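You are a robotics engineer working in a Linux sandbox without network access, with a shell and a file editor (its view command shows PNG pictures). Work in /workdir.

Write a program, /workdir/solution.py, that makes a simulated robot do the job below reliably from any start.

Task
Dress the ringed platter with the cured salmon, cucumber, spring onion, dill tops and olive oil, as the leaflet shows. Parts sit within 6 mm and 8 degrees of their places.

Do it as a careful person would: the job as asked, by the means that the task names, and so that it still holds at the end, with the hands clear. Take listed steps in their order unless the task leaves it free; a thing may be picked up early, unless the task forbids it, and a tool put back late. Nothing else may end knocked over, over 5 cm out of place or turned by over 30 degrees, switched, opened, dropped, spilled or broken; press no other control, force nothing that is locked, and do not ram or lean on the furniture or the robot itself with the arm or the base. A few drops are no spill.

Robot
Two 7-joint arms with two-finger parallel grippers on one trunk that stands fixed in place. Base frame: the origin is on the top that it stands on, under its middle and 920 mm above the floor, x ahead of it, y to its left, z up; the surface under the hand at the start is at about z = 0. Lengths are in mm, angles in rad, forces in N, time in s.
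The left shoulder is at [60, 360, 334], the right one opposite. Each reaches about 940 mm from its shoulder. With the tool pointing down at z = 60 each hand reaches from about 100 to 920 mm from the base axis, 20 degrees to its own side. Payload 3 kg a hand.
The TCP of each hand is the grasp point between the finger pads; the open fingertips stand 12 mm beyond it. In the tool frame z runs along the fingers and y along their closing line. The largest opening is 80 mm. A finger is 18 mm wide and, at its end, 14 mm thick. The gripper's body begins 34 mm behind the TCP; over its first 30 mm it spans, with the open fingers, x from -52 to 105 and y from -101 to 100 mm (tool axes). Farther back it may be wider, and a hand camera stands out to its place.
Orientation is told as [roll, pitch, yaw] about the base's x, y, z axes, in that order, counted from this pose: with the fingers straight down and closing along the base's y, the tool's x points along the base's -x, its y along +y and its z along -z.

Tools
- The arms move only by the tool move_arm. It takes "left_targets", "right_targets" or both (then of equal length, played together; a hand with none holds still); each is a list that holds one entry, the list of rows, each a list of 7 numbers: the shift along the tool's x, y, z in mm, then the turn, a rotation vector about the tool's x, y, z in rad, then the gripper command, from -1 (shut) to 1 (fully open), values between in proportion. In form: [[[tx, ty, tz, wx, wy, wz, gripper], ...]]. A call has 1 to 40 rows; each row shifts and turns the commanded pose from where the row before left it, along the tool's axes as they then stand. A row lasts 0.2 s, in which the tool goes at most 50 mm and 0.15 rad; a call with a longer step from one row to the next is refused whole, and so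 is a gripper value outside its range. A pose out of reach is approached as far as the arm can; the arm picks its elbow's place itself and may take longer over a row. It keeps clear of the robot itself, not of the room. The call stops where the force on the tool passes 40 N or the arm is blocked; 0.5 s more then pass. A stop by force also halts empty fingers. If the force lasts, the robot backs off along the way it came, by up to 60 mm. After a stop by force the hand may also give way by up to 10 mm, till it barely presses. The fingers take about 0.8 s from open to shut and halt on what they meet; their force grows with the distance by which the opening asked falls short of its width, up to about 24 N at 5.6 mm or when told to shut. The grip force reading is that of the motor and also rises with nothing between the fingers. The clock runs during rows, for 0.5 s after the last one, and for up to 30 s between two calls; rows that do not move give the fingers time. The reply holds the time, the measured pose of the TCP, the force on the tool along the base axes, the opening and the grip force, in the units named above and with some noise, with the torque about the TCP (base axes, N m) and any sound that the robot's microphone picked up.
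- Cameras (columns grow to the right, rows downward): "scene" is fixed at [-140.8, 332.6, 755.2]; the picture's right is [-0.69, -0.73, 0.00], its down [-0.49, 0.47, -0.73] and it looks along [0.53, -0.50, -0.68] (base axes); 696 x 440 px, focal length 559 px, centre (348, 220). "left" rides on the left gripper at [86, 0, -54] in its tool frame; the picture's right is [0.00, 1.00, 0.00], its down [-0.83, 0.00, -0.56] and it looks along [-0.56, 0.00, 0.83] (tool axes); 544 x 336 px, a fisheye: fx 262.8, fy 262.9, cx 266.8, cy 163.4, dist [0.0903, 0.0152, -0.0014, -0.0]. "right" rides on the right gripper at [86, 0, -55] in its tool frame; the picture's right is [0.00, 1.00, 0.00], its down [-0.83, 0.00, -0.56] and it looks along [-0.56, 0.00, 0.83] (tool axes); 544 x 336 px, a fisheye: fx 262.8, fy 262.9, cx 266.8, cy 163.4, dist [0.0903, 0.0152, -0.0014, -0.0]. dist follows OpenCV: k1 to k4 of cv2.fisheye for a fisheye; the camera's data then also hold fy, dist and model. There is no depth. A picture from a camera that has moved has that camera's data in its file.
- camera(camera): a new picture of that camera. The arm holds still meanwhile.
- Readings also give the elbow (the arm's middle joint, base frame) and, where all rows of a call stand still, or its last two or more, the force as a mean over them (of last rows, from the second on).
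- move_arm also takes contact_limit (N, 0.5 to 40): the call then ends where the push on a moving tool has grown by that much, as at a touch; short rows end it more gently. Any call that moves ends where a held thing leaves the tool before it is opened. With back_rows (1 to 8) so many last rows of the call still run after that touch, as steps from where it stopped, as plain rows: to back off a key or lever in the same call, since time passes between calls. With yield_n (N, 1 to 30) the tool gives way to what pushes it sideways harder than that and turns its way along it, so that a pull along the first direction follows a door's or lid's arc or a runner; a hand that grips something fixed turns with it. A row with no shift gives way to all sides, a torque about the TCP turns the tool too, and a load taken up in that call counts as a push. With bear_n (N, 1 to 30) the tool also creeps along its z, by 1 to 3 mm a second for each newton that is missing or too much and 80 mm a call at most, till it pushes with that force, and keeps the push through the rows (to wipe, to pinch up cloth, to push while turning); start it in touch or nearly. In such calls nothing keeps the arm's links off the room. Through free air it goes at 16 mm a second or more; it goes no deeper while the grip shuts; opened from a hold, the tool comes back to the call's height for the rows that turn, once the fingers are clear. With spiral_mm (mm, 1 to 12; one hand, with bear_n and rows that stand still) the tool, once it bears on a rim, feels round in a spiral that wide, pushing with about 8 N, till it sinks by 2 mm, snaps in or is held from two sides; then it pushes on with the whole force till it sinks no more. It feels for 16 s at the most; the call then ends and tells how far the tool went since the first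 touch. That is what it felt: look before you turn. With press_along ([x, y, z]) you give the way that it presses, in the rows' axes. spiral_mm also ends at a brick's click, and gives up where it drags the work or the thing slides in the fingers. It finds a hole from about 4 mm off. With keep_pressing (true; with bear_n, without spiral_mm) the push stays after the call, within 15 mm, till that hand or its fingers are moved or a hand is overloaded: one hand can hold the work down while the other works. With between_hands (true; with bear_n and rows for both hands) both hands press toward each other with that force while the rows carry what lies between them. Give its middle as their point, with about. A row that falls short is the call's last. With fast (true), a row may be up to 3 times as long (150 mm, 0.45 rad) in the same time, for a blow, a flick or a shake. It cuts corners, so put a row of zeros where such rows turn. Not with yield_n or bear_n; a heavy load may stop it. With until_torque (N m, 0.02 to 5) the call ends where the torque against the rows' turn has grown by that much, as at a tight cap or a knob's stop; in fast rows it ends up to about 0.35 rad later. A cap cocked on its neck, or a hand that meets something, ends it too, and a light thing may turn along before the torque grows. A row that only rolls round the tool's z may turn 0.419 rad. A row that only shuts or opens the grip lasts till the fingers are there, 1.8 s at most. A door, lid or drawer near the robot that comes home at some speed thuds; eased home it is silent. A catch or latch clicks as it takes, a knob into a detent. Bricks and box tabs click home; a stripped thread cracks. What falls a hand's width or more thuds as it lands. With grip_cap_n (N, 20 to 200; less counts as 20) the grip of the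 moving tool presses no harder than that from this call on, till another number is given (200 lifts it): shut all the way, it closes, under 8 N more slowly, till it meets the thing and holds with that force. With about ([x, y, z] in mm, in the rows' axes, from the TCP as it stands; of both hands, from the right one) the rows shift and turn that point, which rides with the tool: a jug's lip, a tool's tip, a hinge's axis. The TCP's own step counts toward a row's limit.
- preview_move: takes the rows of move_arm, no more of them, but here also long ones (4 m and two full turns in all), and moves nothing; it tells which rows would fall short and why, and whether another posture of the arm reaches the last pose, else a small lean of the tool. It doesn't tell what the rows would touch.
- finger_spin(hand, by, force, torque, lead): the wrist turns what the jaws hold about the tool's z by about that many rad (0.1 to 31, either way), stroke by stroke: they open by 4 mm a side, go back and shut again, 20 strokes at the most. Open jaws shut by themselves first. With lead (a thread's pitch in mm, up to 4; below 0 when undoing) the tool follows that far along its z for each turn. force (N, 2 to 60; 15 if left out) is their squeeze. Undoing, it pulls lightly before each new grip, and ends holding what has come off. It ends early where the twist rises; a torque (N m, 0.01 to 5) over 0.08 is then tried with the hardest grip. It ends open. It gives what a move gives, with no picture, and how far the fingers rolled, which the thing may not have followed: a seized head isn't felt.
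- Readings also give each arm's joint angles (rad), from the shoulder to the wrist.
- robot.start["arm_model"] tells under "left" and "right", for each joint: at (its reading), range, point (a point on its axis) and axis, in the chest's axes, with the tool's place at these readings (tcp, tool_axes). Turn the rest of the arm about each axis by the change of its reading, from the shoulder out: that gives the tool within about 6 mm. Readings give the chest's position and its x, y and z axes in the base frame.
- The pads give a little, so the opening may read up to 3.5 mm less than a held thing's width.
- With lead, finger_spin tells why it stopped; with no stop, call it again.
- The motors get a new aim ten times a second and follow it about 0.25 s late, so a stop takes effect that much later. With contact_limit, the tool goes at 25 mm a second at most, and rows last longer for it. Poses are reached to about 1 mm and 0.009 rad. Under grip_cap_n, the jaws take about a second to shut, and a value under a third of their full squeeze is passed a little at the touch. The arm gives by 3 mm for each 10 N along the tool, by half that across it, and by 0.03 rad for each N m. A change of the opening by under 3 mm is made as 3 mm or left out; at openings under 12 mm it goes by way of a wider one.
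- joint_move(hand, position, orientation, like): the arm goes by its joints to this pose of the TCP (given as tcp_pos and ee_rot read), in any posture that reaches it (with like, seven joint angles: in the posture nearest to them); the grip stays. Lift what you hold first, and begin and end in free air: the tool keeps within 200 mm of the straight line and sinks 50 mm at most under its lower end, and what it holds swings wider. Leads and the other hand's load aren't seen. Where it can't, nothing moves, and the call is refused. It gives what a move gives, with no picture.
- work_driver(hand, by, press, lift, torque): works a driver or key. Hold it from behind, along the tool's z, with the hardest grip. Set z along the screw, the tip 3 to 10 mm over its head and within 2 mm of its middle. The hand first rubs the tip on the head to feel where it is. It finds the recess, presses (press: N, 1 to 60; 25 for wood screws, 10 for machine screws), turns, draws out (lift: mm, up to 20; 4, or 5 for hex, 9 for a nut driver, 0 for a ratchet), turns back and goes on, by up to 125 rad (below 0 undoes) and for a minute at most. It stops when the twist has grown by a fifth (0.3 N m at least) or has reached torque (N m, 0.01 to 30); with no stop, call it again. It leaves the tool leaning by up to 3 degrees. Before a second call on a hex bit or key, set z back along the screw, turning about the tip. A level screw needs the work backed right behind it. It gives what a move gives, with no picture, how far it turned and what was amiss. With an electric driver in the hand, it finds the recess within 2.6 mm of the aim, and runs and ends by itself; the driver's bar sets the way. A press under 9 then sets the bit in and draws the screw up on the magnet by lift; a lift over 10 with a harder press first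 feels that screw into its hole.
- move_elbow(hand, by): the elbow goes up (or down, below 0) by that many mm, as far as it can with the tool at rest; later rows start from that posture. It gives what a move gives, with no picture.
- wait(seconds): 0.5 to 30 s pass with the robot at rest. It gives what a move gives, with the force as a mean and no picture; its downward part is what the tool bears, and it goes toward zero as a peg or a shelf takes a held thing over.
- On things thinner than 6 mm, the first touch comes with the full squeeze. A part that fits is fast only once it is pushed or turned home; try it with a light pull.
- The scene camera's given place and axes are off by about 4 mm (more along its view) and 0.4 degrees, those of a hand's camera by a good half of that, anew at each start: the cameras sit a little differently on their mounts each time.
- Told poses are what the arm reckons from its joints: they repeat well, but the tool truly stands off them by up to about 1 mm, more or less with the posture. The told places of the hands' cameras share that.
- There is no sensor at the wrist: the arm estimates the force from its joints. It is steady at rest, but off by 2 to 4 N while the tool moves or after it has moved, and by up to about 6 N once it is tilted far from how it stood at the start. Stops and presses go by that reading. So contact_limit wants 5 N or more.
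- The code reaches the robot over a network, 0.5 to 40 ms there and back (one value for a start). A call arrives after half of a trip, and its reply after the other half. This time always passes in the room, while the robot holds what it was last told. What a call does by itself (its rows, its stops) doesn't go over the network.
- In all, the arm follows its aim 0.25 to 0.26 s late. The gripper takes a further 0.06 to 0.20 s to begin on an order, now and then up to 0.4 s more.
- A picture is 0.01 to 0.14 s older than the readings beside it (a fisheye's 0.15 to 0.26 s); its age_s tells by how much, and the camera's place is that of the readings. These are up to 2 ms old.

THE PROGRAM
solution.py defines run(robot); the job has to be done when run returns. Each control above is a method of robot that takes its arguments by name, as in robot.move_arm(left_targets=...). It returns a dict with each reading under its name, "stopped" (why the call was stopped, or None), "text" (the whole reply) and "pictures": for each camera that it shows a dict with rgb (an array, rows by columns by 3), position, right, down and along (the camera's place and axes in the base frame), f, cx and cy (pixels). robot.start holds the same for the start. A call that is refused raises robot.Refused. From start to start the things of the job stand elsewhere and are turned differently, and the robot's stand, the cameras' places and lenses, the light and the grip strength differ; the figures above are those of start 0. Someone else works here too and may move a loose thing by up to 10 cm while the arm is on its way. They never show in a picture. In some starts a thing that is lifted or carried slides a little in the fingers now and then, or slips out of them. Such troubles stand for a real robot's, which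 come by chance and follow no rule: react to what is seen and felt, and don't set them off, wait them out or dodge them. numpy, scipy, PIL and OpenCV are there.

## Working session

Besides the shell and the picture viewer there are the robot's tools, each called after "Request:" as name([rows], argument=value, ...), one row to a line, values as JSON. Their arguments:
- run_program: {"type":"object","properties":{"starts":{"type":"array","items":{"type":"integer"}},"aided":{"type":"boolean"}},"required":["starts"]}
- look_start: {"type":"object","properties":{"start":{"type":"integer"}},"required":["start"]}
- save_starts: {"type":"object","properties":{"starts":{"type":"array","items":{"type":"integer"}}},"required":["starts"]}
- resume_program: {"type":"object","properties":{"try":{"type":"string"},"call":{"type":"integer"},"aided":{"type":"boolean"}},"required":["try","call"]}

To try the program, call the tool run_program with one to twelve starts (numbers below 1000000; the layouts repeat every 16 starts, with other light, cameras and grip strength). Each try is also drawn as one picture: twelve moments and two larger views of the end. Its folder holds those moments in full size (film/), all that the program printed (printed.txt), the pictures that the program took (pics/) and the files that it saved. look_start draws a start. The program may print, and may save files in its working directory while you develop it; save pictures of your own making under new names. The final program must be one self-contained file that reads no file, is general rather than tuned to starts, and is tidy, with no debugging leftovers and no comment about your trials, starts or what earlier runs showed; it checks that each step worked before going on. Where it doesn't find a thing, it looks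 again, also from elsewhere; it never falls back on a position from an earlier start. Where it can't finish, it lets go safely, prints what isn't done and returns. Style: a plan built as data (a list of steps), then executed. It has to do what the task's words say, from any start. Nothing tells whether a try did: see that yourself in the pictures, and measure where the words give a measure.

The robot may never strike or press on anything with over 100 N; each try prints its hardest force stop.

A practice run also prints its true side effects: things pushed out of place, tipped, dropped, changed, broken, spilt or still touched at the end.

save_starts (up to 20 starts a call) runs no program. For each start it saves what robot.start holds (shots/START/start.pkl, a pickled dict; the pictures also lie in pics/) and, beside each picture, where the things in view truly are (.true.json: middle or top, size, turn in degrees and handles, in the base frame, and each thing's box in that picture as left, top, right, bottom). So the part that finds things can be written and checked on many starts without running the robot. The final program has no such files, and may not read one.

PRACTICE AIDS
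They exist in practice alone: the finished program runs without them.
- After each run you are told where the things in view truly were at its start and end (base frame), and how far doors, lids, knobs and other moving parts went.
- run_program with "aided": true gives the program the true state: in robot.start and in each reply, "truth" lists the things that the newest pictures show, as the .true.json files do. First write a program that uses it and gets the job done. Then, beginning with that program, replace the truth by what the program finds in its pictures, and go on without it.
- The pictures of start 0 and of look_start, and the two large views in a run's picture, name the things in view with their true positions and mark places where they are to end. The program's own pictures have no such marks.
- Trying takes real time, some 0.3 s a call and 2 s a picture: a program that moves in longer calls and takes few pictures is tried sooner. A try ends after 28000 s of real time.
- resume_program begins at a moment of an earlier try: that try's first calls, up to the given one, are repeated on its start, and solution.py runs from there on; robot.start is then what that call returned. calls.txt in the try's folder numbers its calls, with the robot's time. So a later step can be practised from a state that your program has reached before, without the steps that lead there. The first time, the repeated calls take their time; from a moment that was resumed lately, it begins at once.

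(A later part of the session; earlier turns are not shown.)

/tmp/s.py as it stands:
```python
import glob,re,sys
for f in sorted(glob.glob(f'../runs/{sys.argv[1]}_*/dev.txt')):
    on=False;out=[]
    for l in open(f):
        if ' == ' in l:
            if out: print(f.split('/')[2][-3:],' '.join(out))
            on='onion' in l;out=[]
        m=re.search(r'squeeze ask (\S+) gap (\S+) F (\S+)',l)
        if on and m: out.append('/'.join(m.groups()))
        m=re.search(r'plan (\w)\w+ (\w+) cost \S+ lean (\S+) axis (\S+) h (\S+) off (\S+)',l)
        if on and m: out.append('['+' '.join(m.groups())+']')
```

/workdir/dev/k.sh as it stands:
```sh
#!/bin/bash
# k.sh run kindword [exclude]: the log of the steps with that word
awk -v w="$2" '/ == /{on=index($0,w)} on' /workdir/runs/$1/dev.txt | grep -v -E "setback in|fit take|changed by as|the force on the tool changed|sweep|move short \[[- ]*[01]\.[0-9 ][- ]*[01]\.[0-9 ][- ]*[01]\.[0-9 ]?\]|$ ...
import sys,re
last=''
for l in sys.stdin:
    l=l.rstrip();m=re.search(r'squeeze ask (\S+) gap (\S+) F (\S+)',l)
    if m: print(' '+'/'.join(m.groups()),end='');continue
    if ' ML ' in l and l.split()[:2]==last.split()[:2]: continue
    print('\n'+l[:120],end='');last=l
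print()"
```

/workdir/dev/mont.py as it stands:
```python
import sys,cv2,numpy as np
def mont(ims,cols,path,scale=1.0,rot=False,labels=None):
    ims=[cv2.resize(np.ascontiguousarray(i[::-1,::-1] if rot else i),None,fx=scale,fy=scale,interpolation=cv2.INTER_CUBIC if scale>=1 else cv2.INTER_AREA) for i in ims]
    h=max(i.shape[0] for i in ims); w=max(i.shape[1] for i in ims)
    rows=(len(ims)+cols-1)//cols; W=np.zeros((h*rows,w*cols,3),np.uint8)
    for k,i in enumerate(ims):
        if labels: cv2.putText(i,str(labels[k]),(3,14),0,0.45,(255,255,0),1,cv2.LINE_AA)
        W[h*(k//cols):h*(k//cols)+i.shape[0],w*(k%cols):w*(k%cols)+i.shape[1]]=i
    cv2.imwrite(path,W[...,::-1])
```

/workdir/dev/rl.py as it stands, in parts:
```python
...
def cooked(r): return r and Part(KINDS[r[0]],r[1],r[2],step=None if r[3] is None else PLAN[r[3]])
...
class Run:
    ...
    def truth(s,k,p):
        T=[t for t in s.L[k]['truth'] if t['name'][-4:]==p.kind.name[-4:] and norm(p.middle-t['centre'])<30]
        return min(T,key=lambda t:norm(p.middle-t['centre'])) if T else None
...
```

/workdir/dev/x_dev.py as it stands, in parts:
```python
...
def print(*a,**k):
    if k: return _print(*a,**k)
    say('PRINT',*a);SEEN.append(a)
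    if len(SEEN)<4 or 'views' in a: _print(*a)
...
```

Request:
run_program(starts=[163,164,165,166,168,169,170,171,172,173,174,183], aided=true)

```text
start 163: the program ran to its end; ended at 1405 s after 1057 calls; force stops 0; side effects: none; picture: runs/058_start163/film.png
truly, at the start (base frame, mm): ringed platter middle [346.0, -125.0, 7.0], turned -90.0 degrees; cucumber cup middle [424.0, 61.0, 13.0], turned 153.0 degrees; salmon roll middle [481.0, -317.0, 15.0], turned -171.0 degrees; dill top middle [588.0, 167.0, 6.0], turned -166.0 degrees; cucumber ribbon curl middle [432.0, 153.0, 14.0], turned -95.0 degrees; spring onion brush middle [495.0, 138.0, 37.0], turned -90.0 degrees; cucumber cup middle [212.0, 95.0, 21.0], turned -65.0 degrees; salmon roll middle [235.0, -407.0, 23.0], turned 20.0 degrees; dill top middle [359.0, 98.0, 6.0], turned -152.0 degrees; cucumber ribbon curl middle [313.0, 158.0, 19.0], turned -178.0 degrees; spring onion brush middle [495.0, 74.0, 37.0], turned -90.0 degrees; cucumber cup middle [212.0, 31.0, 21.0], turned -40.0 degrees; salmon roll middle [316.0, -367.0, 23.0], turned -130.0 degrees; dill top middle [356.0, 30.0, 6.0], turned -147.0 degrees; cucumber ribbon curl middle [175.0, -90.0, 14.0], turned -85.0 degrees; spring onion brush middle [495.0, 10.0, 37.0], turned -90.0 degrees
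truly, at the end (base frame, mm): ringed platter middle [346.0, -125.0, 7.0], turned -90.0 degrees; cucumber cup middle [417.0, -124.0, 22.0], turned 173.0 degrees; salmon roll middle [417.0, -125.0, 33.0], turned -148.0 degrees; dill top middle [309.0, -184.0, 54.0], turned -160.0 degrees; cucumber ribbon curl middle [380.0, -183.0, 23.0], turned -112.0 degrees; spring onion brush middle [380.0, -183.0, 41.0], turned -112.0 degrees; cucumber cup middle [315.0, -183.0, 22.0], turned 52.0 degrees; salmon roll middle [314.0, -184.0, 33.0], turned -171.0 degrees; dill top middle [310.0, -69.0, 54.0], turned -140.0 degrees; cucumber ribbon curl middle [279.0, -125.0, 23.0], turned 106.0 degrees; spring onion brush middle [279.0, -125.0, 41.0], turned -88.0 degrees; cucumber cup middle [315.0, -66.0, 22.0], turned -27.0 degrees; salmon roll middle [315.0, -68.0, 33.0], turned 128.0 degrees; dill top middle [413.0, -120.0, 53.0], turned 171.0 degrees; cucumber ribbon curl middle [381.0, -67.0, 23.0], turned -136.0 degrees; spring onion brush middle [380.0, -67.0, 41.0], turned -81.0 degrees
218 views 1668 s

start 164: the program ran to its end; ended at 1709 s after 1300 calls; force stops 0; side effects: none; picture: runs/058_start164/film.png
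truly, at the start (base frame, mm): ringed platter middle [350.0, -120.0, 7.0], turned -90.0 degrees; cucumber cup middle [212.0, 159.0, 21.0], turned -90.0 degrees; salmon roll middle [172.0, -257.0, 15.0], turned -176.0 degrees; dill top middle [630.0, 136.0, 6.0], turned -85.0 degrees; cucumber ribbon curl middle [379.0, 67.0, 14.0], turned -179.0 degrees; spring onion brush middle [495.0, 138.0, 37.0], turned -90.0 degrees; cucumber cup middle [212.0, 95.0, 21.0], turned -65.0 degrees; salmon roll middle [184.0, -403.0, 15.0], turned 93.0 degrees; dill top middle [518.0, -60.0, 6.0], turned 107.0 degrees; cucumber ribbon curl middle [189.0, -140.0, 14.0], turned -68.0 degrees; spring onion brush middle [495.0, 74.0, 37.0], turned -90.0 degrees; cucumber cup middle [183.0, 3.0, 21.0], turned -160.0 degrees; salmon roll middle [271.0, -439.0, 15.0], turned 116.0 degrees; dill top middle [442.0, 192.0, 6.0], turned -34.0 degrees; cucumber ribbon curl middle [311.0, 50.0, 20.0], turned -58.0 degrees; spring onion brush middle [495.0, 10.0, 37.0], turned -90.0 degrees
truly, at the end (base frame, mm): ringed platter middle [350.0, -120.0, 7.0], turned -90.0 degrees; salmon roll middle [419.0, -120.0, 33.0], turned 29.0 degrees; dill top middle [315.0, -180.0, 54.0], turned -150.0 degrees; cucumber ribbon curl middle [383.0, -62.0, 23.0], turned -167.0 degrees; spring onion brush middle [385.0, -178.0, 41.0], turned -103.0 degrees; cucumber cup middle [318.0, -179.0, 22.0], turned -103.0 degrees; dill top middle [414.0, -121.0, 54.0], turned -140.0 degrees; cucumber ribbon curl middle [281.0, -120.0, 23.0], turned 141.0 degrees; spring onion brush middle [281.0, -120.0, 41.0], turned -98.0 degrees; cucumber cup middle [420.0, -120.0, 22.0], turned 114.0 degrees; salmon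 roll middle [318.0, -178.0, 33.0], turned -90.0 degrees; cucumber ribbon curl middle [384.0, -178.0, 23.0], turned 129.0 degrees; olive oil dish middle [351.0, -119.0, 23.0], turned -97.0 degrees; bottle cap middle [394.0, 653.0, 201.0], turned -65.0 degrees; red lid middle [362.0, 715.0, 99.0], turned -100.0 degrees; tonic bottle middle [394.0, 653.0, 103.0], turned -65.0 degrees
the cucumber cup on ring 3: the cucumber cup is not where it was
238 views 1965 s

start 165: the program ran to its end; ended at 1520 s after 1167 calls; force stops 0; side effects: none; picture: runs/058_start165/film.png
truly, at the start (base frame, mm): ringed platter middle [350.0, -120.0, 7.0], turned -90.0 degrees; cucumber cup middle [363.0, 144.0, 13.0], turned 175.0 degrees; salmon roll middle [179.0, -99.0, 15.0], turned 8.0 degrees; dill top middle [428.0, 150.0, 6.0], turned -105.0 degrees; cucumber ribbon curl middle [409.0, 71.0, 14.0], turned 41.0 degrees; spring onion brush middle [495.0, 138.0, 37.0], turned -90.0 degrees; cucumber cup middle [191.0, 129.0, 21.0], turned 127.0 degrees; salmon roll middle [176.0, -186.0, 15.0], turned -40.0 degrees; dill top middle [591.0, 118.0, 6.0], turned 120.0 degrees; cucumber ribbon curl middle [273.0, 95.0, 22.0], turned -20.0 degrees; spring onion brush middle [495.0, 74.0, 37.0], turned -90.0 degrees; cucumber cup middle [212.0, 31.0, 21.0], turned -40.0 degrees; salmon roll middle [514.0, -208.0, 15.0], turned 169.0 degrees; dill top middle [443.0, -309.0, 6.0], turned -94.0 degrees; cucumber ribbon curl middle [273.0, 31.0, 22.0], turned 50.0 degrees; spring onion brush middle [495.0, 10.0, 37.0], turned -90.0 degrees
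truly, at the end (base frame, mm): ringed platter middle [350.0, -120.0, 7.0], turned -90.0 degrees; cucumber cup middle [318.0, -62.0, 22.0], turned -154.0 degrees; salmon roll middle [316.0, -64.0, 33.0], turned 43.0 degrees; dill top middle [316.0, -63.0, 54.0], turned -128.0 degrees; cucumber ribbon curl middle [383.0, -61.0, 23.0], turned 85.0 degrees; spring onion brush middle [386.0, -177.0, 41.0], turned -115.0 degrees; cucumber cup middle [318.0, -179.0, 22.0], turned 72.0 degrees; salmon roll middle [318.0, -180.0, 33.0], turned -21.0 degrees; dill top middle [315.0, -175.0, 53.0], turned 155.0 degrees; cucumber ribbon curl middle [385.0, -177.0, 23.0], turned -36.0 degrees; spring onion brush middle [282.0, -120.0, 41.0], turned -100.0 degrees; cucumber cup middle [421.0, -119.0, 22.0], turned -79.0 degrees; salmon roll middle [421.0, -117.0, 33.0], turned 176.0 degrees; dill top middle [416.0, -114.0, 54.0], turned -174.0 degrees; cucumber ribbon curl middle [282.0, -120.0, 23.0], turned 6.0 degrees; spring onion brush middle [384.0, -62.0, 41.0], turned -100.0 degrees
the dill top on ring 1: it has shifted in the fingers
the dill top on ring 3: it has shifted in the fingers
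the dill top on ring 3: it has shifted in the fingers
236 views 1833 s

start 166: the program ran to its end; ended at 1524 s after 1172 calls; force stops 0; side effects: none; picture: runs/058_start166/film.png
truly, at the start (base frame, mm): ringed platter middle [350.0, -320.0, 7.0], turned -90.0 degrees; cucumber cup middle [193.0, -296.0, 13.0], turned -80.0 degrees; salmon roll middle [304.0, -565.0, 23.0], turned 128.0 degrees; dill top middle [425.0, -144.0, 6.0], turned -48.0 degrees; cucumber ribbon curl middle [357.0, -138.0, 14.0], turned -79.0 degrees; spring onion brush middle [509.0, -48.0, 37.0], turned -89.0 degrees; cucumber cup middle [173.0, -83.0, 19.0], turned 103.0 degrees; salmon roll middle [186.0, -406.0, 15.0], turned -117.0 degrees; dill top middle [433.0, -51.0, 6.0], turned 95.0 degrees; cucumber ribbon curl middle [342.0, -58.0, 14.0], turned 106.0 degrees; spring onion brush middle [510.0, -112.0, 37.0], turned -89.0 degrees; cucumber cup middle [174.0, -162.0, 20.0], turned -74.0 degrees; salmon roll middle [495.0, -596.0, 15.0], turned -75.0 degrees; dill top middle [527.0, -269.0, 6.0], turned 154.0 degrees; cucumber ribbon curl middle [273.0, -169.0, 22.0], turned 50.0 degrees; spring onion brush middle [511.0, -176.0, 37.0], turned -89.0 degrees
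truly, at the end (base frame, mm): ringed platter middle [350.0, -320.0, 7.0], turned -90.0 degrees; cucumber cup middle [420.0, -320.0, 22.0], turned -70.0 degrees; salmon roll middle [318.0, -262.0, 33.0], turned 27.0 degrees; dill top middle [313.0, -263.0, 54.0], turned -138.0 degrees; cucumber ribbon curl middle [384.0, -261.0, 23.0], turned -120.0 degrees; spring onion brush middle [384.0, -379.0, 41.0], turned -127.0 degrees; cucumber cup middle [318.0, -378.0, 22.0], turned -1.0 degrees; salmon roll middle [419.0, -321.0, 33.0], turned -42.0 degrees; dill top middle [316.0, -374.0, 54.0], turned 160.0 degrees; cucumber ribbon curl middle [383.0, -379.0, 23.0], turned 88.0 degrees; spring onion brush middle [281.0, -321.0, 41.0], turned -139.0 degrees; cucumber cup middle [319.0, -260.0, 22.0], turned -87.0 degrees; salmon roll middle [319.0, -378.0, 33.0], turned 178.0 degrees; dill top middle [414.0, -321.0, 54.0], turned -150.0 degrees; cucumber ribbon curl middle [281.0, -320.0, 23.0], turned 68.0 degrees; spring onion brush middle [383.0, -262.0, 41.0], turned -107.0 degrees
224 views 1859 s

start 168: the program ran to its end; ended at 1473 s after 1154 calls; force stops 0; side effects: bites roll2 broken; picture: runs/058_start168/film.png
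truly, at the start (base frame, mm): ringed platter middle [350.0, -170.0, 7.0], turned -90.0 degrees; cucumber cup middle [203.0, 76.0, 21.0], turned 11.0 degrees; salmon roll middle [191.0, -461.0, 19.0], turned -120.0 degrees; dill top middle [512.0, -97.0, 6.0], turned 22.0 degrees; cucumber ribbon curl middle [620.0, 89.0, 14.0], turned 120.0 degrees; spring onion brush middle [498.0, 112.0, 37.0], turned -88.0 degrees; cucumber cup middle [425.0, -1.0, 13.0], turned 41.0 degrees; salmon roll middle [510.0, -307.0, 15.0], turned 73.0 degrees; dill top middle [391.0, 90.0, 6.0], turned 115.0 degrees; cucumber ribbon curl middle [304.0, 36.0, 22.0], turned -94.0 degrees; spring onion brush middle [500.0, 48.0, 37.0], turned -88.0 degrees; cucumber cup middle [175.0, -147.0, 13.0], turned -26.0 degrees; salmon roll middle [454.0, -426.0, 15.0], turned 60.0 degrees; dill top middle [501.0, -185.0, 6.0], turned -20.0 degrees; cucumber ribbon curl middle [188.0, -270.0, 14.0], turned -155.0 degrees; spring onion brush middle [503.0, -16.0, 37.0], turned -88.0 degrees
truly, at the end (base frame, mm): ringed platter middle [350.0, -170.0, 7.0], turned -90.0 degrees; cucumber cup middle [318.0, -230.0, 22.0], turned 126.0 degrees; salmon roll middle [318.0, -228.0, 33.0], turned -153.0 degrees; dill top middle [316.0, -114.0, 54.0], turned -122.0 degrees; cucumber ribbon curl middle [383.0, -229.0, 23.0], turned 49.0 degrees; spring onion brush middle [384.0, -228.0, 41.0], turned -130.0 degrees; cucumber cup middle [421.0, -170.0, 22.0], turned 32.0 degrees; salmon roll middle [420.0, -172.0, 33.0], turned 98.0 degrees; dill top middle [313.0, -227.0, 54.0], turned -160.0 degrees; cucumber ribbon curl middle [385.0, -113.0, 23.0], turned -118.0 degrees; spring onion brush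 middle [284.0, -169.0, 41.0], turned 71.0 degrees; cucumber cup middle [319.0, -111.0, 22.0], turned 85.0 degrees; salmon roll middle [320.0, -112.0, 33.0], turned 102.0 degrees; dill top middle [416.0, -170.0, 54.0], turned 179.0 degrees; cucumber ribbon curl middle [283.0, -169.0, 23.0], turned -42.0 degrees; spring onion brush middle [385.0, -113.0, 41.0], turned -88.0 degrees
228 views 1740 s

start 169: the program ran to its end; ended at 1807 s after 1399 calls; force stops 0; side effects: none; picture: runs/058_start169/film.png
truly, at the start (base frame, mm): ringed platter middle [350.0, -220.0, 7.0], turned -90.0 degrees; cucumber cup middle [212.0, 59.0, 21.0], turned -90.0 degrees; salmon roll middle [510.0, -367.0, 15.0], turned -37.0 degrees; dill top middle [598.0, 102.0, 6.0], turned 103.0 degrees; cucumber ribbon curl middle [389.0, -32.0, 14.0], turned 86.0 degrees; spring onion brush middle [495.0, 38.0, 37.0], turned -90.0 degrees; cucumber cup middle [176.0, -227.0, 13.0], turned -109.0 degrees; salmon roll middle [191.0, -299.0, 15.0], turned -73.0 degrees; dill top middle [466.0, 70.0, 22.0], turned 31.0 degrees; cucumber ribbon curl middle [313.0, -13.0, 19.0], turned 60.0 degrees; spring onion brush middle [495.0, -26.0, 37.0], turned -90.0 degrees; cucumber cup middle [212.0, -69.0, 21.0], turned -40.0 degrees; salmon roll middle [277.0, -538.0, 14.0], turned -179.0 degrees; dill top middle [596.0, 14.0, 6.0], turned -180.0 degrees; cucumber ribbon curl middle [516.0, -184.0, 14.0], turned 109.0 degrees; spring onion brush middle [495.0, -90.0, 37.0], turned -90.0 degrees
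truly, at the end (base frame, mm): ringed platter middle [350.0, -220.0, 7.0], turned -90.0 degrees; cucumber cup middle [318.0, -279.0, 22.0], turned 33.0 degrees; salmon roll middle [420.0, -221.0, 33.0], turned -16.0 degrees; dill top middle [314.0, -279.0, 54.0], turned -156.0 degrees; cucumber ribbon curl middle [383.0, -162.0, 23.0], turned 103.0 degrees; spring onion brush middle [385.0, -278.0, 41.0], turned -108.0 degrees; cucumber cup middle [421.0, -220.0, 22.0], turned 81.0 degrees; salmon roll middle [318.0, -278.0, 33.0], turned -58.0 degrees; dill top middle [314.0, -158.0, 54.0], turned 154.0 degrees; cucumber ribbon curl middle [282.0, -220.0, 23.0], turned 61.0 degrees; spring onion brush middle [283.0, -221.0, 41.0], turned 83.0 degrees; cucumber cup middle [318.0, -161.0, 22.0], turned -106.0 degrees; salmon roll middle [317.0, -163.0, 33.0], turned 54.0 degrees; dill top middle [416.0, -223.0, 54.0], turned -140.0 degrees; cucumber ribbon curl middle [384.0, -279.0, 23.0], turned 128.0 degrees; spring onion brush middle [382.0, -161.0, 41.0], turned -84.0 degrees
the olive oil dish on the middle ring: the fingers found nothing to hold
the olive oil dish on the middle ring: the olive oil dish is not where it was
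the salmon roll on ring 3: the fingers met something on their way to the salmon roll
274 views 2103 s

start 170: the program ran to its end; ended at 1613 s after 1215 calls; force stops 0; side effects: none; picture: runs/058_start170/film.png
truly, at the start (base frame, mm): ringed platter middle [350.0, -120.0, 7.0], turned -90.0 degrees; cucumber cup middle [269.0, 145.0, 21.0], turned 144.0 degrees; salmon roll middle [500.0, -216.0, 15.0], turned -93.0 degrees; dill top middle [624.0, 143.0, 6.0], turned -67.0 degrees; cucumber ribbon curl middle [348.0, 132.0, 14.0], turned 114.0 degrees; spring onion brush middle [506.0, 143.0, 37.0], turned -88.0 degrees; cucumber cup middle [168.0, 8.0, 18.0], turned 116.0 degrees; salmon roll middle [354.0, -317.0, 23.0], turned 173.0 degrees; dill top middle [418.0, 124.0, 6.0], turned 13.0 degrees; cucumber ribbon curl middle [516.0, -99.0, 14.0], turned 142.0 degrees; spring onion brush middle [509.0, 79.0, 37.0], turned -88.0 degrees; cucumber cup middle [186.0, -146.0, 13.0], turned -37.0 degrees; salmon roll middle [490.0, -289.0, 15.0], turned -11.0 degrees; dill top middle [403.0, 64.0, 6.0], turned -83.0 degrees; cucumber ribbon curl middle [271.0, 55.0, 22.0], turned 34.0 degrees; spring onion brush middle [511.0, 15.0, 37.0], turned -88.0 degrees
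truly, at the end (base frame, mm): ringed platter middle [350.0, -120.0, 7.0], turned -90.0 degrees; cucumber cup middle [317.0, -62.0, 22.0], turned 154.0 degrees; salmon roll middle [419.0, -119.0, 33.0], turned -77.0 degrees; dill top middle [314.0, -181.0, 54.0], turned -151.0 degrees; cucumber ribbon curl middle [384.0, -178.0, 23.0], turned 72.0 degrees; spring onion brush middle [384.0, -178.0, 41.0], turned -87.0 degrees; cucumber cup middle [420.0, -119.0, 22.0], turned 166.0 degrees; salmon roll middle [316.0, -63.0, 33.0], turned 148.0 degrees; dill top middle [313.0, -66.0, 54.0], turned -130.0 degrees; cucumber ribbon curl middle [385.0, -61.0, 23.0], turned -135.0 degrees; spring onion brush middle [282.0, -120.0, 41.0], turned -115.0 degrees; cucumber cup middle [319.0, -179.0, 22.0], turned -114.0 degrees; salmon roll middle [319.0, -180.0, 33.0], turned 12.0 degrees; dill top middle [419.0, -119.0, 54.0], turned -179.0 degrees; cucumber ribbon curl middle [282.0, -120.0, 23.0], turned -26.0 degrees; spring onion brush middle [385.0, -61.0, 41.0], turned -78.0 degrees
251 views 1897 s

start 171: the program ran to its end; ended at 1690 s after 1304 calls; force stops 0; side effects: none; picture: runs/058_start171/film.png
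truly, at the start (base frame, mm): ringed platter middle [350.0, -220.0, 7.0], turned -90.0 degrees; cucumber cup middle [196.0, 31.0, 21.0], turned -169.0 degrees; salmon roll middle [350.0, -542.0, 14.0], turned 3.0 degrees; dill top middle [573.0, 15.0, 6.0], turned 115.0 degrees; cucumber ribbon curl middle [353.0, 33.0, 14.0], turned -81.0 degrees; spring onion brush middle [495.0, 38.0, 37.0], turned -90.0 degrees; cucumber cup middle [276.0, 9.0, 21.0], turned 79.0 degrees; salmon roll middle [171.0, -457.0, 15.0], turned 14.0 degrees; dill top middle [440.0, -62.0, 6.0], turned 118.0 degrees; cucumber ribbon curl middle [200.0, -157.0, 14.0], turned 91.0 degrees; spring onion brush middle [495.0, -26.0, 37.0], turned -90.0 degrees; cucumber cup middle [362.0, -41.0, 13.0], turned 128.0 degrees; salmon roll middle [462.0, -452.0, 15.0], turned -171.0 degrees; dill top middle [423.0, 42.0, 6.0], turned 20.0 degrees; cucumber ribbon curl middle [273.0, -69.0, 22.0], turned 50.0 degrees; spring onion brush middle [495.0, -90.0, 37.0], turned -90.0 degrees
truly, at the end (base frame, mm): ringed platter middle [350.0, -220.0, 7.0], turned -90.0 degrees; cucumber cup middle [319.0, -280.0, 22.0], turned -93.0 degrees; salmon roll middle [318.0, -162.0, 33.0], turned -7.0 degrees; dill top middle [313.0, -278.0, 54.0], turned -170.0 degrees; cucumber ribbon curl middle [386.0, -278.0, 23.0], turned -151.0 degrees; spring onion brush middle [386.0, -278.0, 41.0], turned -114.0 degrees; cucumber cup middle [318.0, -161.0, 22.0], turned 15.0 degrees; salmon roll middle [318.0, -280.0, 33.0], turned 31.0 degrees; dill top middle [422.0, -223.0, 54.0], turned -120.0 degrees; cucumber ribbon curl middle [281.0, -220.0, 23.0], turned 127.0 degrees; spring onion brush middle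 [281.0, -220.0, 41.0], turned 105.0 degrees; cucumber cup middle [421.0, -220.0, 22.0], turned 96.0 degrees; salmon roll middle [422.0, -222.0, 33.0], turned -120.0 degrees; dill top middle [314.0, -165.0, 54.0], turned -130.0 degrees; cucumber ribbon curl middle [384.0, -161.0, 23.0], turned 51.0 degrees; spring onion brush middle [385.0, -161.0, 41.0], turned -99.0 degrees
the salmon roll on ring 3: the fingers found nothing to hold
243 views 1939 s

start 172: the program ran to its end; ended at 1605 s after 1241 calls; force stops 0; side effects: none; picture: runs/058_start172/film.png
truly, at the start (base frame, mm): ringed platter middle [350.0, -120.0, 7.0], turned -90.0 degrees; cucumber cup middle [200.0, 109.0, 21.0], turned -49.0 degrees; salmon roll middle [507.0, -298.0, 15.0], turned 121.0 degrees; dill top middle [516.0, 168.0, 6.0], turned 99.0 degrees; cucumber ribbon curl middle [380.0, 63.0, 14.0], turned -10.0 degrees; spring onion brush middle [462.0, 175.0, 37.0], turned -93.0 degrees; cucumber cup middle [173.0, -143.0, 13.0], turned -145.0 degrees; salmon roll middle [171.0, -268.0, 15.0], turned -4.0 degrees; dill top middle [516.0, -126.0, 6.0], turned 144.0 degrees; cucumber ribbon curl middle [299.0, 79.0, 22.0], turned 3.0 degrees; spring onion brush middle [458.0, 111.0, 37.0], turned -93.0 degrees; cucumber cup middle [287.0, 150.0, 21.0], turned 56.0 degrees; salmon roll middle [412.0, -271.0, 23.0], turned 45.0 degrees; dill top middle [384.0, 148.0, 6.0], turned -38.0 degrees; cucumber ribbon curl middle [189.0, -61.0, 14.0], turned 24.0 degrees; spring onion brush middle [455.0, 47.0, 37.0], turned -93.0 degrees
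truly, at the end (base frame, mm): ringed platter middle [350.0, -120.0, 7.0], turned -90.0 degrees; cucumber cup middle [319.0, -61.0, 22.0], turned -69.0 degrees; salmon roll middle [318.0, -63.0, 33.0], turned 159.0 degrees; dill top middle [313.0, -178.0, 54.0], turned -171.0 degrees; cucumber ribbon curl middle [384.0, -61.0, 23.0], turned 24.0 degrees; spring onion brush middle [384.0, -179.0, 41.0], turned -122.0 degrees; cucumber cup middle [421.0, -119.0, 22.0], turned -73.0 degrees; salmon roll middle [317.0, -178.0, 33.0], turned -41.0 degrees; dill top middle [415.0, -118.0, 52.0], turned -140.0 degrees; cucumber ribbon curl middle [384.0, -179.0, 23.0], turned -7.0 degrees; spring onion brush middle [284.0, -120.0, 41.0], turned -103.0 degrees; cucumber cup middle [319.0, -179.0, 22.0], turned 40.0 degrees; salmon roll middle [420.0, -121.0, 33.0], turned 80.0 degrees; dill top middle [313.0, -64.0, 54.0], turned -141.0 degrees; cucumber ribbon curl middle [283.0, -120.0, 23.0], turned -1.0 degrees; spring onion brush middle [385.0, -61.0, 41.0], turned -105.0 degrees
the olive oil dish on the middle ring: the olive oil dish is not where it was
the salmon roll on ring 3: the fingers met something on their way to the salmon roll
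the salmon roll on ring 5: it has slipped out of the fingers
246 views 1918 s

start 173: the program ran to its end; ended at 1520 s after 1142 calls; force stops 0; side effects: none; picture: runs/058_start173/film.png
truly, at the start (base frame, mm): ringed platter middle [350.0, -120.0, 7.0], turned -90.0 degrees; cucumber cup middle [212.0, 159.0, 21.0], turned -90.0 degrees; salmon roll middle [183.0, -313.0, 23.0], turned -119.0 degrees; dill top middle [596.0, 86.0, 6.0], turned 79.0 degrees; cucumber ribbon curl middle [420.0, 134.0, 14.0], turned 51.0 degrees; spring onion brush middle [495.0, 138.0, 37.0], turned -90.0 degrees; cucumber cup middle [212.0, 95.0, 21.0], turned -65.0 degrees; salmon roll middle [426.0, -305.0, 15.0], turned 102.0 degrees; dill top middle [339.0, 148.0, 6.0], turned 43.0 degrees; cucumber ribbon curl middle [394.0, 53.0, 14.0], turned -173.0 degrees; spring onion brush middle [495.0, 74.0, 37.0], turned -90.0 degrees; cucumber cup middle [189.0, -72.0, 13.0], turned -80.0 degrees; salmon roll middle [512.0, -102.0, 15.0], turned 33.0 degrees; dill top middle [612.0, 193.0, 6.0], turned 138.0 degrees; cucumber ribbon curl middle [320.0, 43.0, 18.0], turned -99.0 degrees; spring onion brush middle [495.0, 10.0, 37.0], turned -90.0 degrees
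truly, at the end (base frame, mm): ringed platter middle [350.0, -120.0, 7.0], turned -90.0 degrees; cucumber cup middle [319.0, -179.0, 22.0], turned -124.0 degrees; salmon roll middle [319.0, -178.0, 33.0], turned 171.0 degrees; dill top middle [414.0, -116.0, 54.0], turned -179.0 degrees; cucumber ribbon curl middle [384.0, -178.0, 23.0], turned 36.0 degrees; spring onion brush middle [384.0, -178.0, 41.0], turned -102.0 degrees; cucumber cup middle [318.0, -61.0, 22.0], turned -65.0 degrees; salmon roll middle [318.0, -63.0, 33.0], turned 137.0 degrees; dill top middle [313.0, -64.0, 54.0], turned -142.0 degrees; cucumber ribbon curl middle [383.0, -61.0, 23.0], turned -120.0 degrees; spring onion brush middle [281.0, -121.0, 41.0], turned -95.0 degrees; cucumber cup middle [420.0, -119.0, 22.0], turned -139.0 degrees; salmon roll middle [419.0, -119.0, 33.0], turned 54.0 degrees; dill top middle [316.0, -174.0, 54.0], turned 160.0 degrees; cucumber ribbon curl middle [282.0, -121.0, 23.0], turned -90.0 degrees; spring onion brush middle [383.0, -62.0, 41.0], turned -89.0 degrees
222 views 1834 s

start 174: the program ran to its end; ended at 1837 s after 1376 calls; force stops 0; side effects: none; picture: runs/058_start174/film.png
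truly, at the start (base frame, mm): ringed platter middle [350.0, -170.0, 7.0], turned -90.0 degrees; cucumber cup middle [212.0, 109.0, 21.0], turned -90.0 degrees; salmon roll middle [171.0, -335.0, 15.0], turned 32.0 degrees; dill top middle [537.0, 42.0, 6.0], turned -31.0 degrees; cucumber ribbon curl middle [273.0, 109.0, 22.0], turned -90.0 degrees; spring onion brush middle [495.0, 88.0, 37.0], turned -90.0 degrees; cucumber cup middle [176.0, -6.0, 21.0], turned 72.0 degrees; salmon roll middle [180.0, -445.0, 15.0], turned 158.0 degrees; dill top middle [680.0, 84.0, 6.0], turned -67.0 degrees; cucumber ribbon curl middle [321.0, 10.0, 18.0], turned -15.0 degrees; spring onion brush middle [495.0, 24.0, 37.0], turned -90.0 degrees; cucumber cup middle [411.0, 39.0, 13.0], turned -31.0 degrees; salmon roll middle [360.0, -433.0, 23.0], turned -172.0 degrees; dill top middle [454.0, 135.0, 6.0], turned 173.0 degrees; cucumber ribbon curl middle [178.0, -157.0, 14.0], turned -107.0 degrees; spring onion brush middle [495.0, -40.0, 37.0], turned -90.0 degrees
truly, at the end (base frame, mm): ringed platter middle [350.0, -170.0, 7.0], turned -90.0 degrees; cucumber cup middle [318.0, -229.0, 22.0], turned 57.0 degrees; salmon roll middle [318.0, -112.0, 33.0], turned 96.0 degrees; dill top middle [417.0, -170.0, 54.0], turned 180.0 degrees; cucumber ribbon curl middle [385.0, -227.0, 23.0], turned -117.0 degrees; spring onion brush middle [385.0, -226.0, 41.0], turned -105.0 degrees; cucumber cup middle [318.0, -110.0, 22.0], turned 70.0 degrees; salmon roll middle [317.0, -228.0, 33.0], turned -122.0 degrees; dill top middle [317.0, -227.0, 54.0], turned -160.0 degrees; cucumber ribbon curl middle [384.0, -111.0, 23.0], turned 49.0 degrees; spring onion brush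 middle [282.0, -170.0, 41.0], turned 64.0 degrees; cucumber cup middle [421.0, -169.0, 22.0], turned -25.0 degrees; salmon roll middle [420.0, -170.0, 33.0], turned -144.0 degrees; dill top middle [313.0, -112.0, 54.0], turned -150.0 degrees; cucumber ribbon curl middle [282.0, -170.0, 23.0], turned -97.0 degrees; spring onion brush middle [384.0, -112.0, 41.0], turned -76.0 degrees
the cucumber cup on ring 3: it has slipped out of the fingers
the salmon roll on ring 5: no clear way for the right arm
the dill top on ring 5: the left hand cannot set its part down as it holds it
266 views 2060 s

start 183: the program ran to its end; ended at 1943 s after 1384 calls; force stops 0; side effects: none; picture: runs/058_start183/film.png
truly, at the start (base frame, mm): ringed platter middle [350.0, -120.0, 7.0], turned -90.0 degrees; cucumber cup middle [212.0, 159.0, 21.0], turned -90.0 degrees; salmon roll middle [425.0, -298.0, 14.0], turned 92.0 degrees; dill top middle [506.0, 168.0, 41.0], turned -94.0 degrees; cucumber ribbon curl middle [341.0, 154.0, 14.0], turned -17.0 degrees; spring onion brush middle [506.0, 140.0, 37.0], turned -93.0 degrees; cucumber cup middle [212.0, 95.0, 21.0], turned -65.0 degrees; salmon roll middle [498.0, -376.0, 15.0], turned 55.0 degrees; dill top middle [434.0, 158.0, 6.0], turned 5.0 degrees; cucumber ribbon curl middle [418.0, 63.0, 14.0], turned -52.0 degrees; spring onion brush middle [503.0, 76.0, 37.0], turned -93.0 degrees; cucumber cup middle [187.0, -82.0, 13.0], turned -96.0 degrees; salmon roll middle [502.0, -220.0, 15.0], turned -72.0 degrees; dill top middle [598.0, 103.0, 6.0], turned -131.0 degrees; cucumber ribbon curl middle [175.0, -183.0, 14.0], turned 128.0 degrees; spring onion brush middle [499.0, 12.0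, 37.0], turned -93.0 degrees
truly, at the end (base frame, mm): ringed platter middle [350.0, -120.0, 7.0], turned -90.0 degrees; cucumber cup middle [319.0, -61.0, 22.0], turned -85.0 degrees; salmon roll middle [319.0, -63.0, 33.0], turned -106.0 degrees; dill top middle [347.0, -60.0, 32.0], turned -1.0 degrees; cucumber ribbon curl middle [383.0, -178.0, 23.0], turned -28.0 degrees; spring onion brush middle [383.0, -179.0, 41.0], turned 4.0 degrees; cucumber cup middle [319.0, -179.0, 22.0], turned -90.0 degrees; salmon roll middle [320.0, -178.0, 33.0], turned 64.0 degrees; dill top middle [417.0, -122.0, 54.0], turned -141.0 degrees; cucumber ribbon curl middle [384.0, -60.0, 23.0], turned -8.0 degrees; spring onion brush middle [284.0, -120.0, 41.0], turned -89.0 degrees; cucumber cup middle [420.0, -119.0, 22.0], turned -101.0 degrees; salmon roll middle [419.0, -120.0, 33.0], turned -62.0 degrees; dill top middle [313.0, -64.0, 54.0], turned -140.0 degrees; cucumber ribbon curl middle [283.0, -119.0, 23.0], turned 129.0 degrees; spring onion brush middle [383.0, -60.0, 41.0], turned -92.0 degrees
the cucumber cup on ring 3: the cucumber cup is not where it was
the dill top on ring 3: the right arm stopped (right hand): the held thing left the tool; the commanded pose is now the measured one
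the dill top on ring 3: no hand can take the dill top where it is
301 views 2265 s
```

```bash
cd /workdir/dev; export OMP_NUM_THREADS=1; python3 s.py 058; ./k.sh 058_start168 "salmon" "ML|MS"; ./k.sh 058_start183 "dill top on ring 3" "MS" | head -40
```

```text
058_start163 S-54:30/3 S-42:30/3 S-42:30/5
  v171 30/3 T4[2. -1.7] z55 s[-2.3 -1.3] l sp-147 -> T7[3.4 -1.9] z53
  v190 30/3 T1[2.8 1.8] s[-2.1 2.7] r sp-149 -> T1[3. 2.8]
  v209 30/5 T3[3.5 0.1] z53 s T1[-1.6 0.3] l sp-149 -> T4[3.3 1.1]
058_start164 o-77:29/4H S-42:29/7L o75:27/4H S-30:30/2HH o-95:33/3 S-42:30/4
  v183 29/7 T1[3. 0.4] s[-1.2 0.2] r sp-149 -> T1[3.9 0.2]
  v206 30/2 T1[2.7 2.] s[-1.7 1.6] r sp-150 -> T8[-1.4 2.5]
  v229 30/4 T1[2.8 -2.] s[-2.2 -0.9] r sp-149 -> T7[0.8 1.1]
058_start165 S-54:30/2LHsh S-42:30/4shsh S-42:30/2
  v176 30/2 T4[3.6 -4.7] s[-1.3 -3.7] l sp-137 -> T5[4.5 -4.3]
  v207 30/4 T2[5.5 1.2] s T1[0.5 2.1] r sp-146 -> T7[0.2 1.2]
  v227 30/2 T6[4.8 -1.1] s[-1. -0.8] l sp-141 -> T7[4.8 -1.1] z53
058_start166 o-73:26/8L S-36:31/2 S-48:30/8L S-54:30/2H
  v177 31/2 T1[3.7 0.3] s[-1.3 0.3] r sp-149 -> T2[3.7 1.3]
  v196 30/8 T2[2.8 0.7] s[-2.3 0.7] r sp-147 -> T2[2.8 0.7]
  v215 30/2 T0[4.1 -5.3] s[-1. -3.5] r sp-148 -> T2[4. -3.9]
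058_start168 o75:32/3 S-42:30/6 o-76:32/2 S-30:30/2 S-42:30/3
  v177 30/6 T2[2.1 0.5] s[-2.4 0.3] l sp-151 -> T2[2.1 0.5]
  v200 30/2 T1[2.5 1.1] z53 s[-2.4 2.7] r sp-151 -> T2[3. 2.]
  v219 30/3 T0[2. -2.3] s[-2.3 -1.] r sp-149 -> T2[2.8 -1.1]
058_start169 S-48:29/6 o-103:25/3 S-42:24/3 S-48:30/4
  v223 29/6 T1[3.3 1.1] s[-1.8 1.1] r sp-149 -> T4[2.5 2.3]
  v246 24/3 T1[0.8 -1.5] z53 s[-0.7 1.8] r sp177 -> T3[1.6 -2.7]
  v265 30/4 T0[2.4 -2.9] s[-1.8 -1.4] l sp-141 -> T5[2. 0.1]
058_start170 o78:30/3 S-36:29/5 S-42:29/6 o-91:32/4 S-42:30/3L
  v200 29/5 T2[3.3 -1.4] s[-0.3 -1.1] l sp-148 -> T7[-0.3 -1.1]
  v219 29/6 T1[5. 1.3] s[0.9 1.8] r sp-148 -> T5[4.8 3.5]
  v242 30/3 T1[1.2 1.2] s[-2.8 1.3] r sp-150 -> T2[2.2 2.2]
058_start171 o-73:26/3 S-54:30/3 o77:31/5 S-36:29/6 o-68:32/3 S-42:30/2
  v188 30/3 T2[1.6 3.4] s[-2.9 3.7] l sp-149 -> T8[-2.4 4.6]
  v211 29/6 T0[3. 0.6] s[-2. 1.4] r sp-149 -> T2[3.4 1.5]
  v234 30/2 T3[2.9 -0.2] s[-2.5 -0.] l sp-150 -> T3[2.9 -0.2]
058_start172 o-74:24/3LHLH S-42:29/3LL S-42:30/6 S-42:30/6
  v199 29/3 T1[1.5 1.4] z52 s[-1.6 1.] r sp-149 -> T6[2.7 -2.9] z52
  v218 30/6 T1[2.7 2.1] s[-1.5 1.9] r sp-150 -> T1[3.8 2.9]
  v237 30/6 T2[3.2 -2.2] s[-0.3 -1.4] l sp-151 -> T4[3.4 -0.]
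058_start173 o114:26/4 S-42:29/4LH S-36:30/2LH S-48:30/2H
  v175 29/4 T1[2.9 -2.] s[-1.2 -0.8] l sp-146 -> T1[4.6 -1.]
  v194 30/2 T3[1.6 2.7] s[-2.6 2.4] r sp-151 -> T5[2.5 2.5]
  v213 30/2 T0[0.9 -3.3] s[-1.2 -2.8] l sp-148 -> T5[3.8 -3.1]
058_start174 o90:3/3 S-42:30/5 S-42:30/4 o-91:32/3 S-54:30/4 S-54:31/2L S-48:30/4
  v196 30/5 T2[1.6 -1.2] s[-2. -1.] l sp-149 -> T4[1.4 1.]
  v215 30/4 T1[2.8 1.] s[-2.2 1.1] r sp-149 -> T1[2.8 1.]
  v257 30/4 T3[2. -1.4] s[-1.1 -0.9] l sp-150 -> T9[-0.9 -1.9]
058_start183 o65:26/2 S-42:30/3 S6:26/4L S-48:31/3
  v185 30/3 T0[3.5 -1.3] s[-1.2 0.6] r sp-149 -> T6[2.1 2.]
  v228 31/3 T1[1.1 2.1] z55 s[-2.8 2.8] r sp-8 -> T4[3.2 2.7]

v94 == the salmon roll on ring 1
v97 inspect roll [508.7 -307.3 15. ] t0 | err [-1.3 -0.3 -0. ] T0
v97 plan right Seat cost 2.4 lean 0 axis 0 h 31 off 0 w 28.0 27.7/26.2/2.7
v100 ML [-0.3 -0.5 1. ] 0 deg a0.80 roll [421.2 -170.8 89.7] t0 | err [-0.8 -0.8 1.7] T0
v102 ML [-0.2 -0.4 1.1] 0 deg a0.75 roll [420.5 -170.7 59.3] t0 | err [-1.5 -0.7 1.3] T0
v104 MS [0.1 -0.8 0. ] 0 deg a0.63 roll [421.8 -171.2 33.4] t0 | err [-1.2 -0.2 0.4] T0
v104 == the salmon roll on ring 3
v107 inspect roll [452.8 -425.5 15. ] t0 | err [-1.2 0.5 -0. ] T0
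v107 plan right Seat cost 2.6 lean 0 axis 0 h 31 off 0 w 28.0 27.7/28.1/0.2 27.2/27.3/0.4 26.7/26.6/1.4 26.4/22.1/20.5 27.2/27.1/0.0 26.7/27.1/0.2 26.2/26.1/0.1 25.7/26.1/0.0 25.2/25.1/0.2 24.7/25.2/0.3 24.2/24.6/1.4
v110 ML [0.4 0.5 0.7] 0 deg a0.63 roll [318.7 -110.4 89.1] t0 | err [-1.3 0.6 1.1] T0
v112 ML [0.5 0.1 0.7] 0 deg a0.66 roll [319.4 -110. 59. ] t0 | err [-0.6 -0. 1. ] T0
v114 MS [0.6 -1.1 -0. ] 0 deg a0.54 roll [320.5 -111.9 33.4] t0 | err [-0.5 -0.9 0.4] T0
v114 == the salmon roll on ring 5
v117 inspect roll [191.3 -461. 19. ] t22 | err [0.3 -0. 0. ] T21
v117 plan right Seat cost 4.0 lean -14 axis -36 h 34 off 0 w 28.0 27.7/27.8/1.4
v118 STOP move_arm row 1 (right hand): the held thing left the tool; the commanded 27.3/26.2/2.7
v120 ML [-0.9 -0.1 -0.6] 0 deg a0.65 roll [315.2 -230.5 87.9] t0 | err [-0.8 -1.5 -0.1] T1
v122 ML [-0.8 -0.8 -0.4] 0 deg a0.59 roll [316.5 -229.6 57.4] t0 | err [-0.5 -1.6 -0.6] T1
v124 MS [-1.3 -0.7 0. ] 0 deg a0.64 roll [318.3 -227.9 33.1] t0 | err [-0.7 0.1 0.1] T0

v191 == the dill top on ring 3
v194 MS [-1. -1.7 -0. ] 0 deg a0.64 roll [319.3 -60.9 34.4] t0 | err [-0.7 0.1 1.4] T0
v197 inspect top [507.9 171. 41. ] t3 | err [1.9 2. -0. ] T3
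v197 plan right Seat cost 0.1 lean 3 axis 6 h 58 off 0 w 32.8 31.8/32.0/0.0 31.2/30.9/0.1 30.7/30.9/0.0 30.1/30.2/0.3 29.6/29.9/0.1 29.0/29.1/0.1 28.4/28.1/0.1 27.9/28.1/0.0 27.3/27.0/0.3 26.8/27.0/0.1 26.2/26.5/0.5 25.6/26.0/2.1 25.2/25.5/1.0 24.8/25.5/4.0
v200 ML [-2. -1.3 2. ] 5 deg a0.86 top [497.5 -121.7 187.7] t5 | err [0.5 2.3 0.7] T6
v200 STOP joint_move ght hand): the held thing left the tool; the commanded pose is n
v201 GONE top [378.5 -65. 132.5] t3 has_grip
v201 P ring 3: the right arm stopped (right hand): the held thing left the tool; the commanded pose is now the measured 
v202 GONE top [378.5 -64.9 132.5] t3 has_grip
v205 GONE top [319.2 -60.9 54. ] t0 measure_seated
v209 search [378.5 -64.9 132.5] 16 top [343.7 -61.8 34.3] t102
v209 == the dill top on ring 3
v212 MS [0. -0.5 -0. ] 0 deg a0.60 roll [319.3 -61.4 34.4] t0 | err [-0.7 -0.4 1.4] T0
v215 inspect top [344. -61.5 32.4] t105 | err [-3. -1.5 0.4] T107
v215 P ring 3: no hand can take the dill top where it is
v215 == the dill top on ring 3
v218 MS [0.2 0.2 -0. ] 0 deg a0.59 roll [319.5 -61.1 34.4] t0 | err [-0.5 -0.1 1.4] T0
v221 inspect top [598.1 101.6 9. ] t79 | err [0.1 -1.4 3. ] T78
v221 plan right Seat cost 6.0 lean 31 axis -48 h 61 off 4 w 32.8 31.8/31.7/0.1 31.2/30.9/1.1 30.8/31.2/0.3 30.3/30.7/2.6
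v224 ML [-0.2 -0.5 -0.1] 1 deg a0.91 top [499.7 -120.3 185.7] t1 | err [1.7 -2.3 0.7] T2
v227 lowered d T0
v228 lowered d T0
v228 before d T1
v228 release right side 8 gap 30.7 stem y 1.0 belly -178 spin -8
v234 after d T4
```

```bash
cd /workdir/dev; export OMP_NUM_THREADS=1; cat > t59.py <<'E'
import sys
from rl import *
for b in sys.argv[1:]:
  for d in sorted(glob.glob(f'/workdir/runs/{b}_start*/')):
    name=d.split('/')[-2];r=Run(name)
    K=[k for k,e in enumerate(r.L) if 'verify' in e['tag'] and e['step']>=13 and 'verify' not in r.L[k-1]['tag']]
    for k in K:
        p=cooked(r.L[k]['parts'][-1]);o=[];last=None
        for j in range(k-1,len(r.L)):
            t=r.truth(j,p)
            if t and (t['tilt'],round(t['yaw']/8))!=last: last=(t['tilt'],round(t['yaw']/8));o.append(f"{r.L[j]['time']-r.L[k-1]['time']:.0f}s:T{t['tilt']}/{t['yaw']:.0f}")
        print(name[:3],name[-3:],k,*o[:8],f"end {r.L[-1]['time']-r.L[k-1]['time']:.0f}")
E
python3 t59.py 057 058
```

```text
057 152 191 0s:T1/-140 20s:T2/-141 end 366
057 152 213 0s:T1/-125 19s:T4/-125 end 185
057 152 232 0s:T1/-153 end 58
057 153 184 0s:T2/160 25s:T3/160 285s:T4/160 end 324
057 153 202 0s:T1/-140 21s:T3/-140 end 193
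057 153 220 0s:T1/-160 20s:T4/-160 end 60
057 154 210 0s:T1/175 19s:T5/175 end 381
057 154 228 0s:T0/-140 19s:T1/-139 end 246
057 154 250 0s:T3/160 19s:T8/160 end 60
057 155 183 0s:T0/-130 22s:T4/-131 348s:T5/-131 end 386
057 155 205 0s:T1/-141 18s:T4/-141 end 208
057 155 223 0s:T1/175 19s:T4/176 end 57
057 156 186 0s:T0/-140 18s:T1/-140 end 308
057 156 204 0s:T1/-141 20s:T2/-141 end 183
057 156 222 0s:T1/-170 20s:T2/-170 end 60
057 157 204 0s:T2/179 end 327
057 157 222 0s:T2/-130 20s:T1/-129 end 198
057 157 240 0s:T3/-169 end 63
057 158 199 0s:T1/179 21s:T3/179 end 404
057 158 217 0s:T0/-141 20s:T4/-141 end 265
057 158 239 0s:T1/160 20s:T2/160 end 60
057 159 172 0s:T0/179 19s:T6/180 end 397
057 159 190 0s:T1/-140 20s:T3/-139 end 276
057 159 212 0s:T1/150 20s:T3/150 end 62
057 160 210 0s:T0/-151 21s:T2/-150 end 386
057 160 232 0s:T0/-150 20s:T2/-150 end 190
057 160 250 0s:T2/-160 20s:T3/-160 end 59
057 161 172 0s:T1/179 20s:T3/180 end 311
057 161 190 0s:T0/-140 20s:T2/-140 end 180
057 161 208 0s:T2/-170 20s:T3/-170 end 60
057 162 182 0s:T1/-170 20s:T3/-170 end 455
057 162 204 0s:T1/-140 20s:T2/-141 end 283
057 162 226 0s:T2/160 19s:T3/160 end 59
057 167 217 0s:T1/-180 20s:T2/-180 298s:T3/-180 end 338
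057 167 235 0s:T1/-88 end 205
057 167 256 0s:T2/155 20s:T6/155 end 61
058 163 171 0s:T2/171 33s:T7/171 end 352
058 163 190 0s:T0/-140 24s:T1/-140 end 217
058 163 209 0s:T3/-160 33s:T4/-160 end 77
058 164 183 0s:T1/-140 end 496
058 164 206 0s:T1/-130 22s:T8/-130 end 256
058 164 229 0s:T0/-150 24s:T7/-150 end 69
058 165 176 0s:T2/-174 34s:T5/-174 end 411
058 165 207 0s:T3/-129 23s:T7/-128 end 214
058 165 227 0s:T2/155 30s:T7/155 end 71
058 166 177 0s:T1/-150 23s:T2/-150 end 330
058 166 196 0s:T1/-138 23s:T2/-138 end 200
058 166 215 0s:T0/160 23s:T2/160 end 59
058 168 177 0s:T1/179 33s:T2/179 end 385
058 168 200 0s:T1/-121 24s:T2/-122 150s:T3/-122 end 197
058 168 219 0s:T1/-161 23s:T2/-160 end 70
058 169 223 0s:T0/-140 23s:T4/-140 end 426
058 169 246 0s:T1/153 29s:T3/154 168s:T4/154 end 201
058 169 265 0s:T1/-156 31s:T5/-156 end 64
058 170 200 0s:T2/-180 33s:T7/-179 end 401
058 170 219 0s:T1/-129 24s:T5/-130 end 263
058 170 242 0s:T0/-151 23s:T2/-151 end 66
058 171 188 0s:T0/-120 33s:T8/-120 end 432
058 171 211 0s:T0/-130 22s:T2/-130 216s:T3/-130 end 250
058 171 234 0s:T1/-170 32s:T3/-170 end 66
058 172 199 0s:T2/-139 23s:T6/-140 end 333
058 172 218 0s:T0/-140 23s:T1/-141 158s:T2/-141 end 202
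058 172 237 0s:T1/-171 33s:T4/-171 end 78
058 173 175 0s:T1/-179 end 364
058 173 194 0s:T2/-141 23s:T5/-142 end 220
058 173 213 0s:T2/160 30s:T5/160 end 73
058 174 196 0s:T2/180 31s:T4/180 end 591
058 174 215 0s:T0/-150 24s:T1/-150 408s:T2/-150 end 456
058 174 257 0s:T2/-160 33s:T9/-160 end 81
058 183 185 0s:T0/-140 22s:T6/-141 end 733
058 183 228 0s:T0/-140 22s:T4/-140 end 445
```

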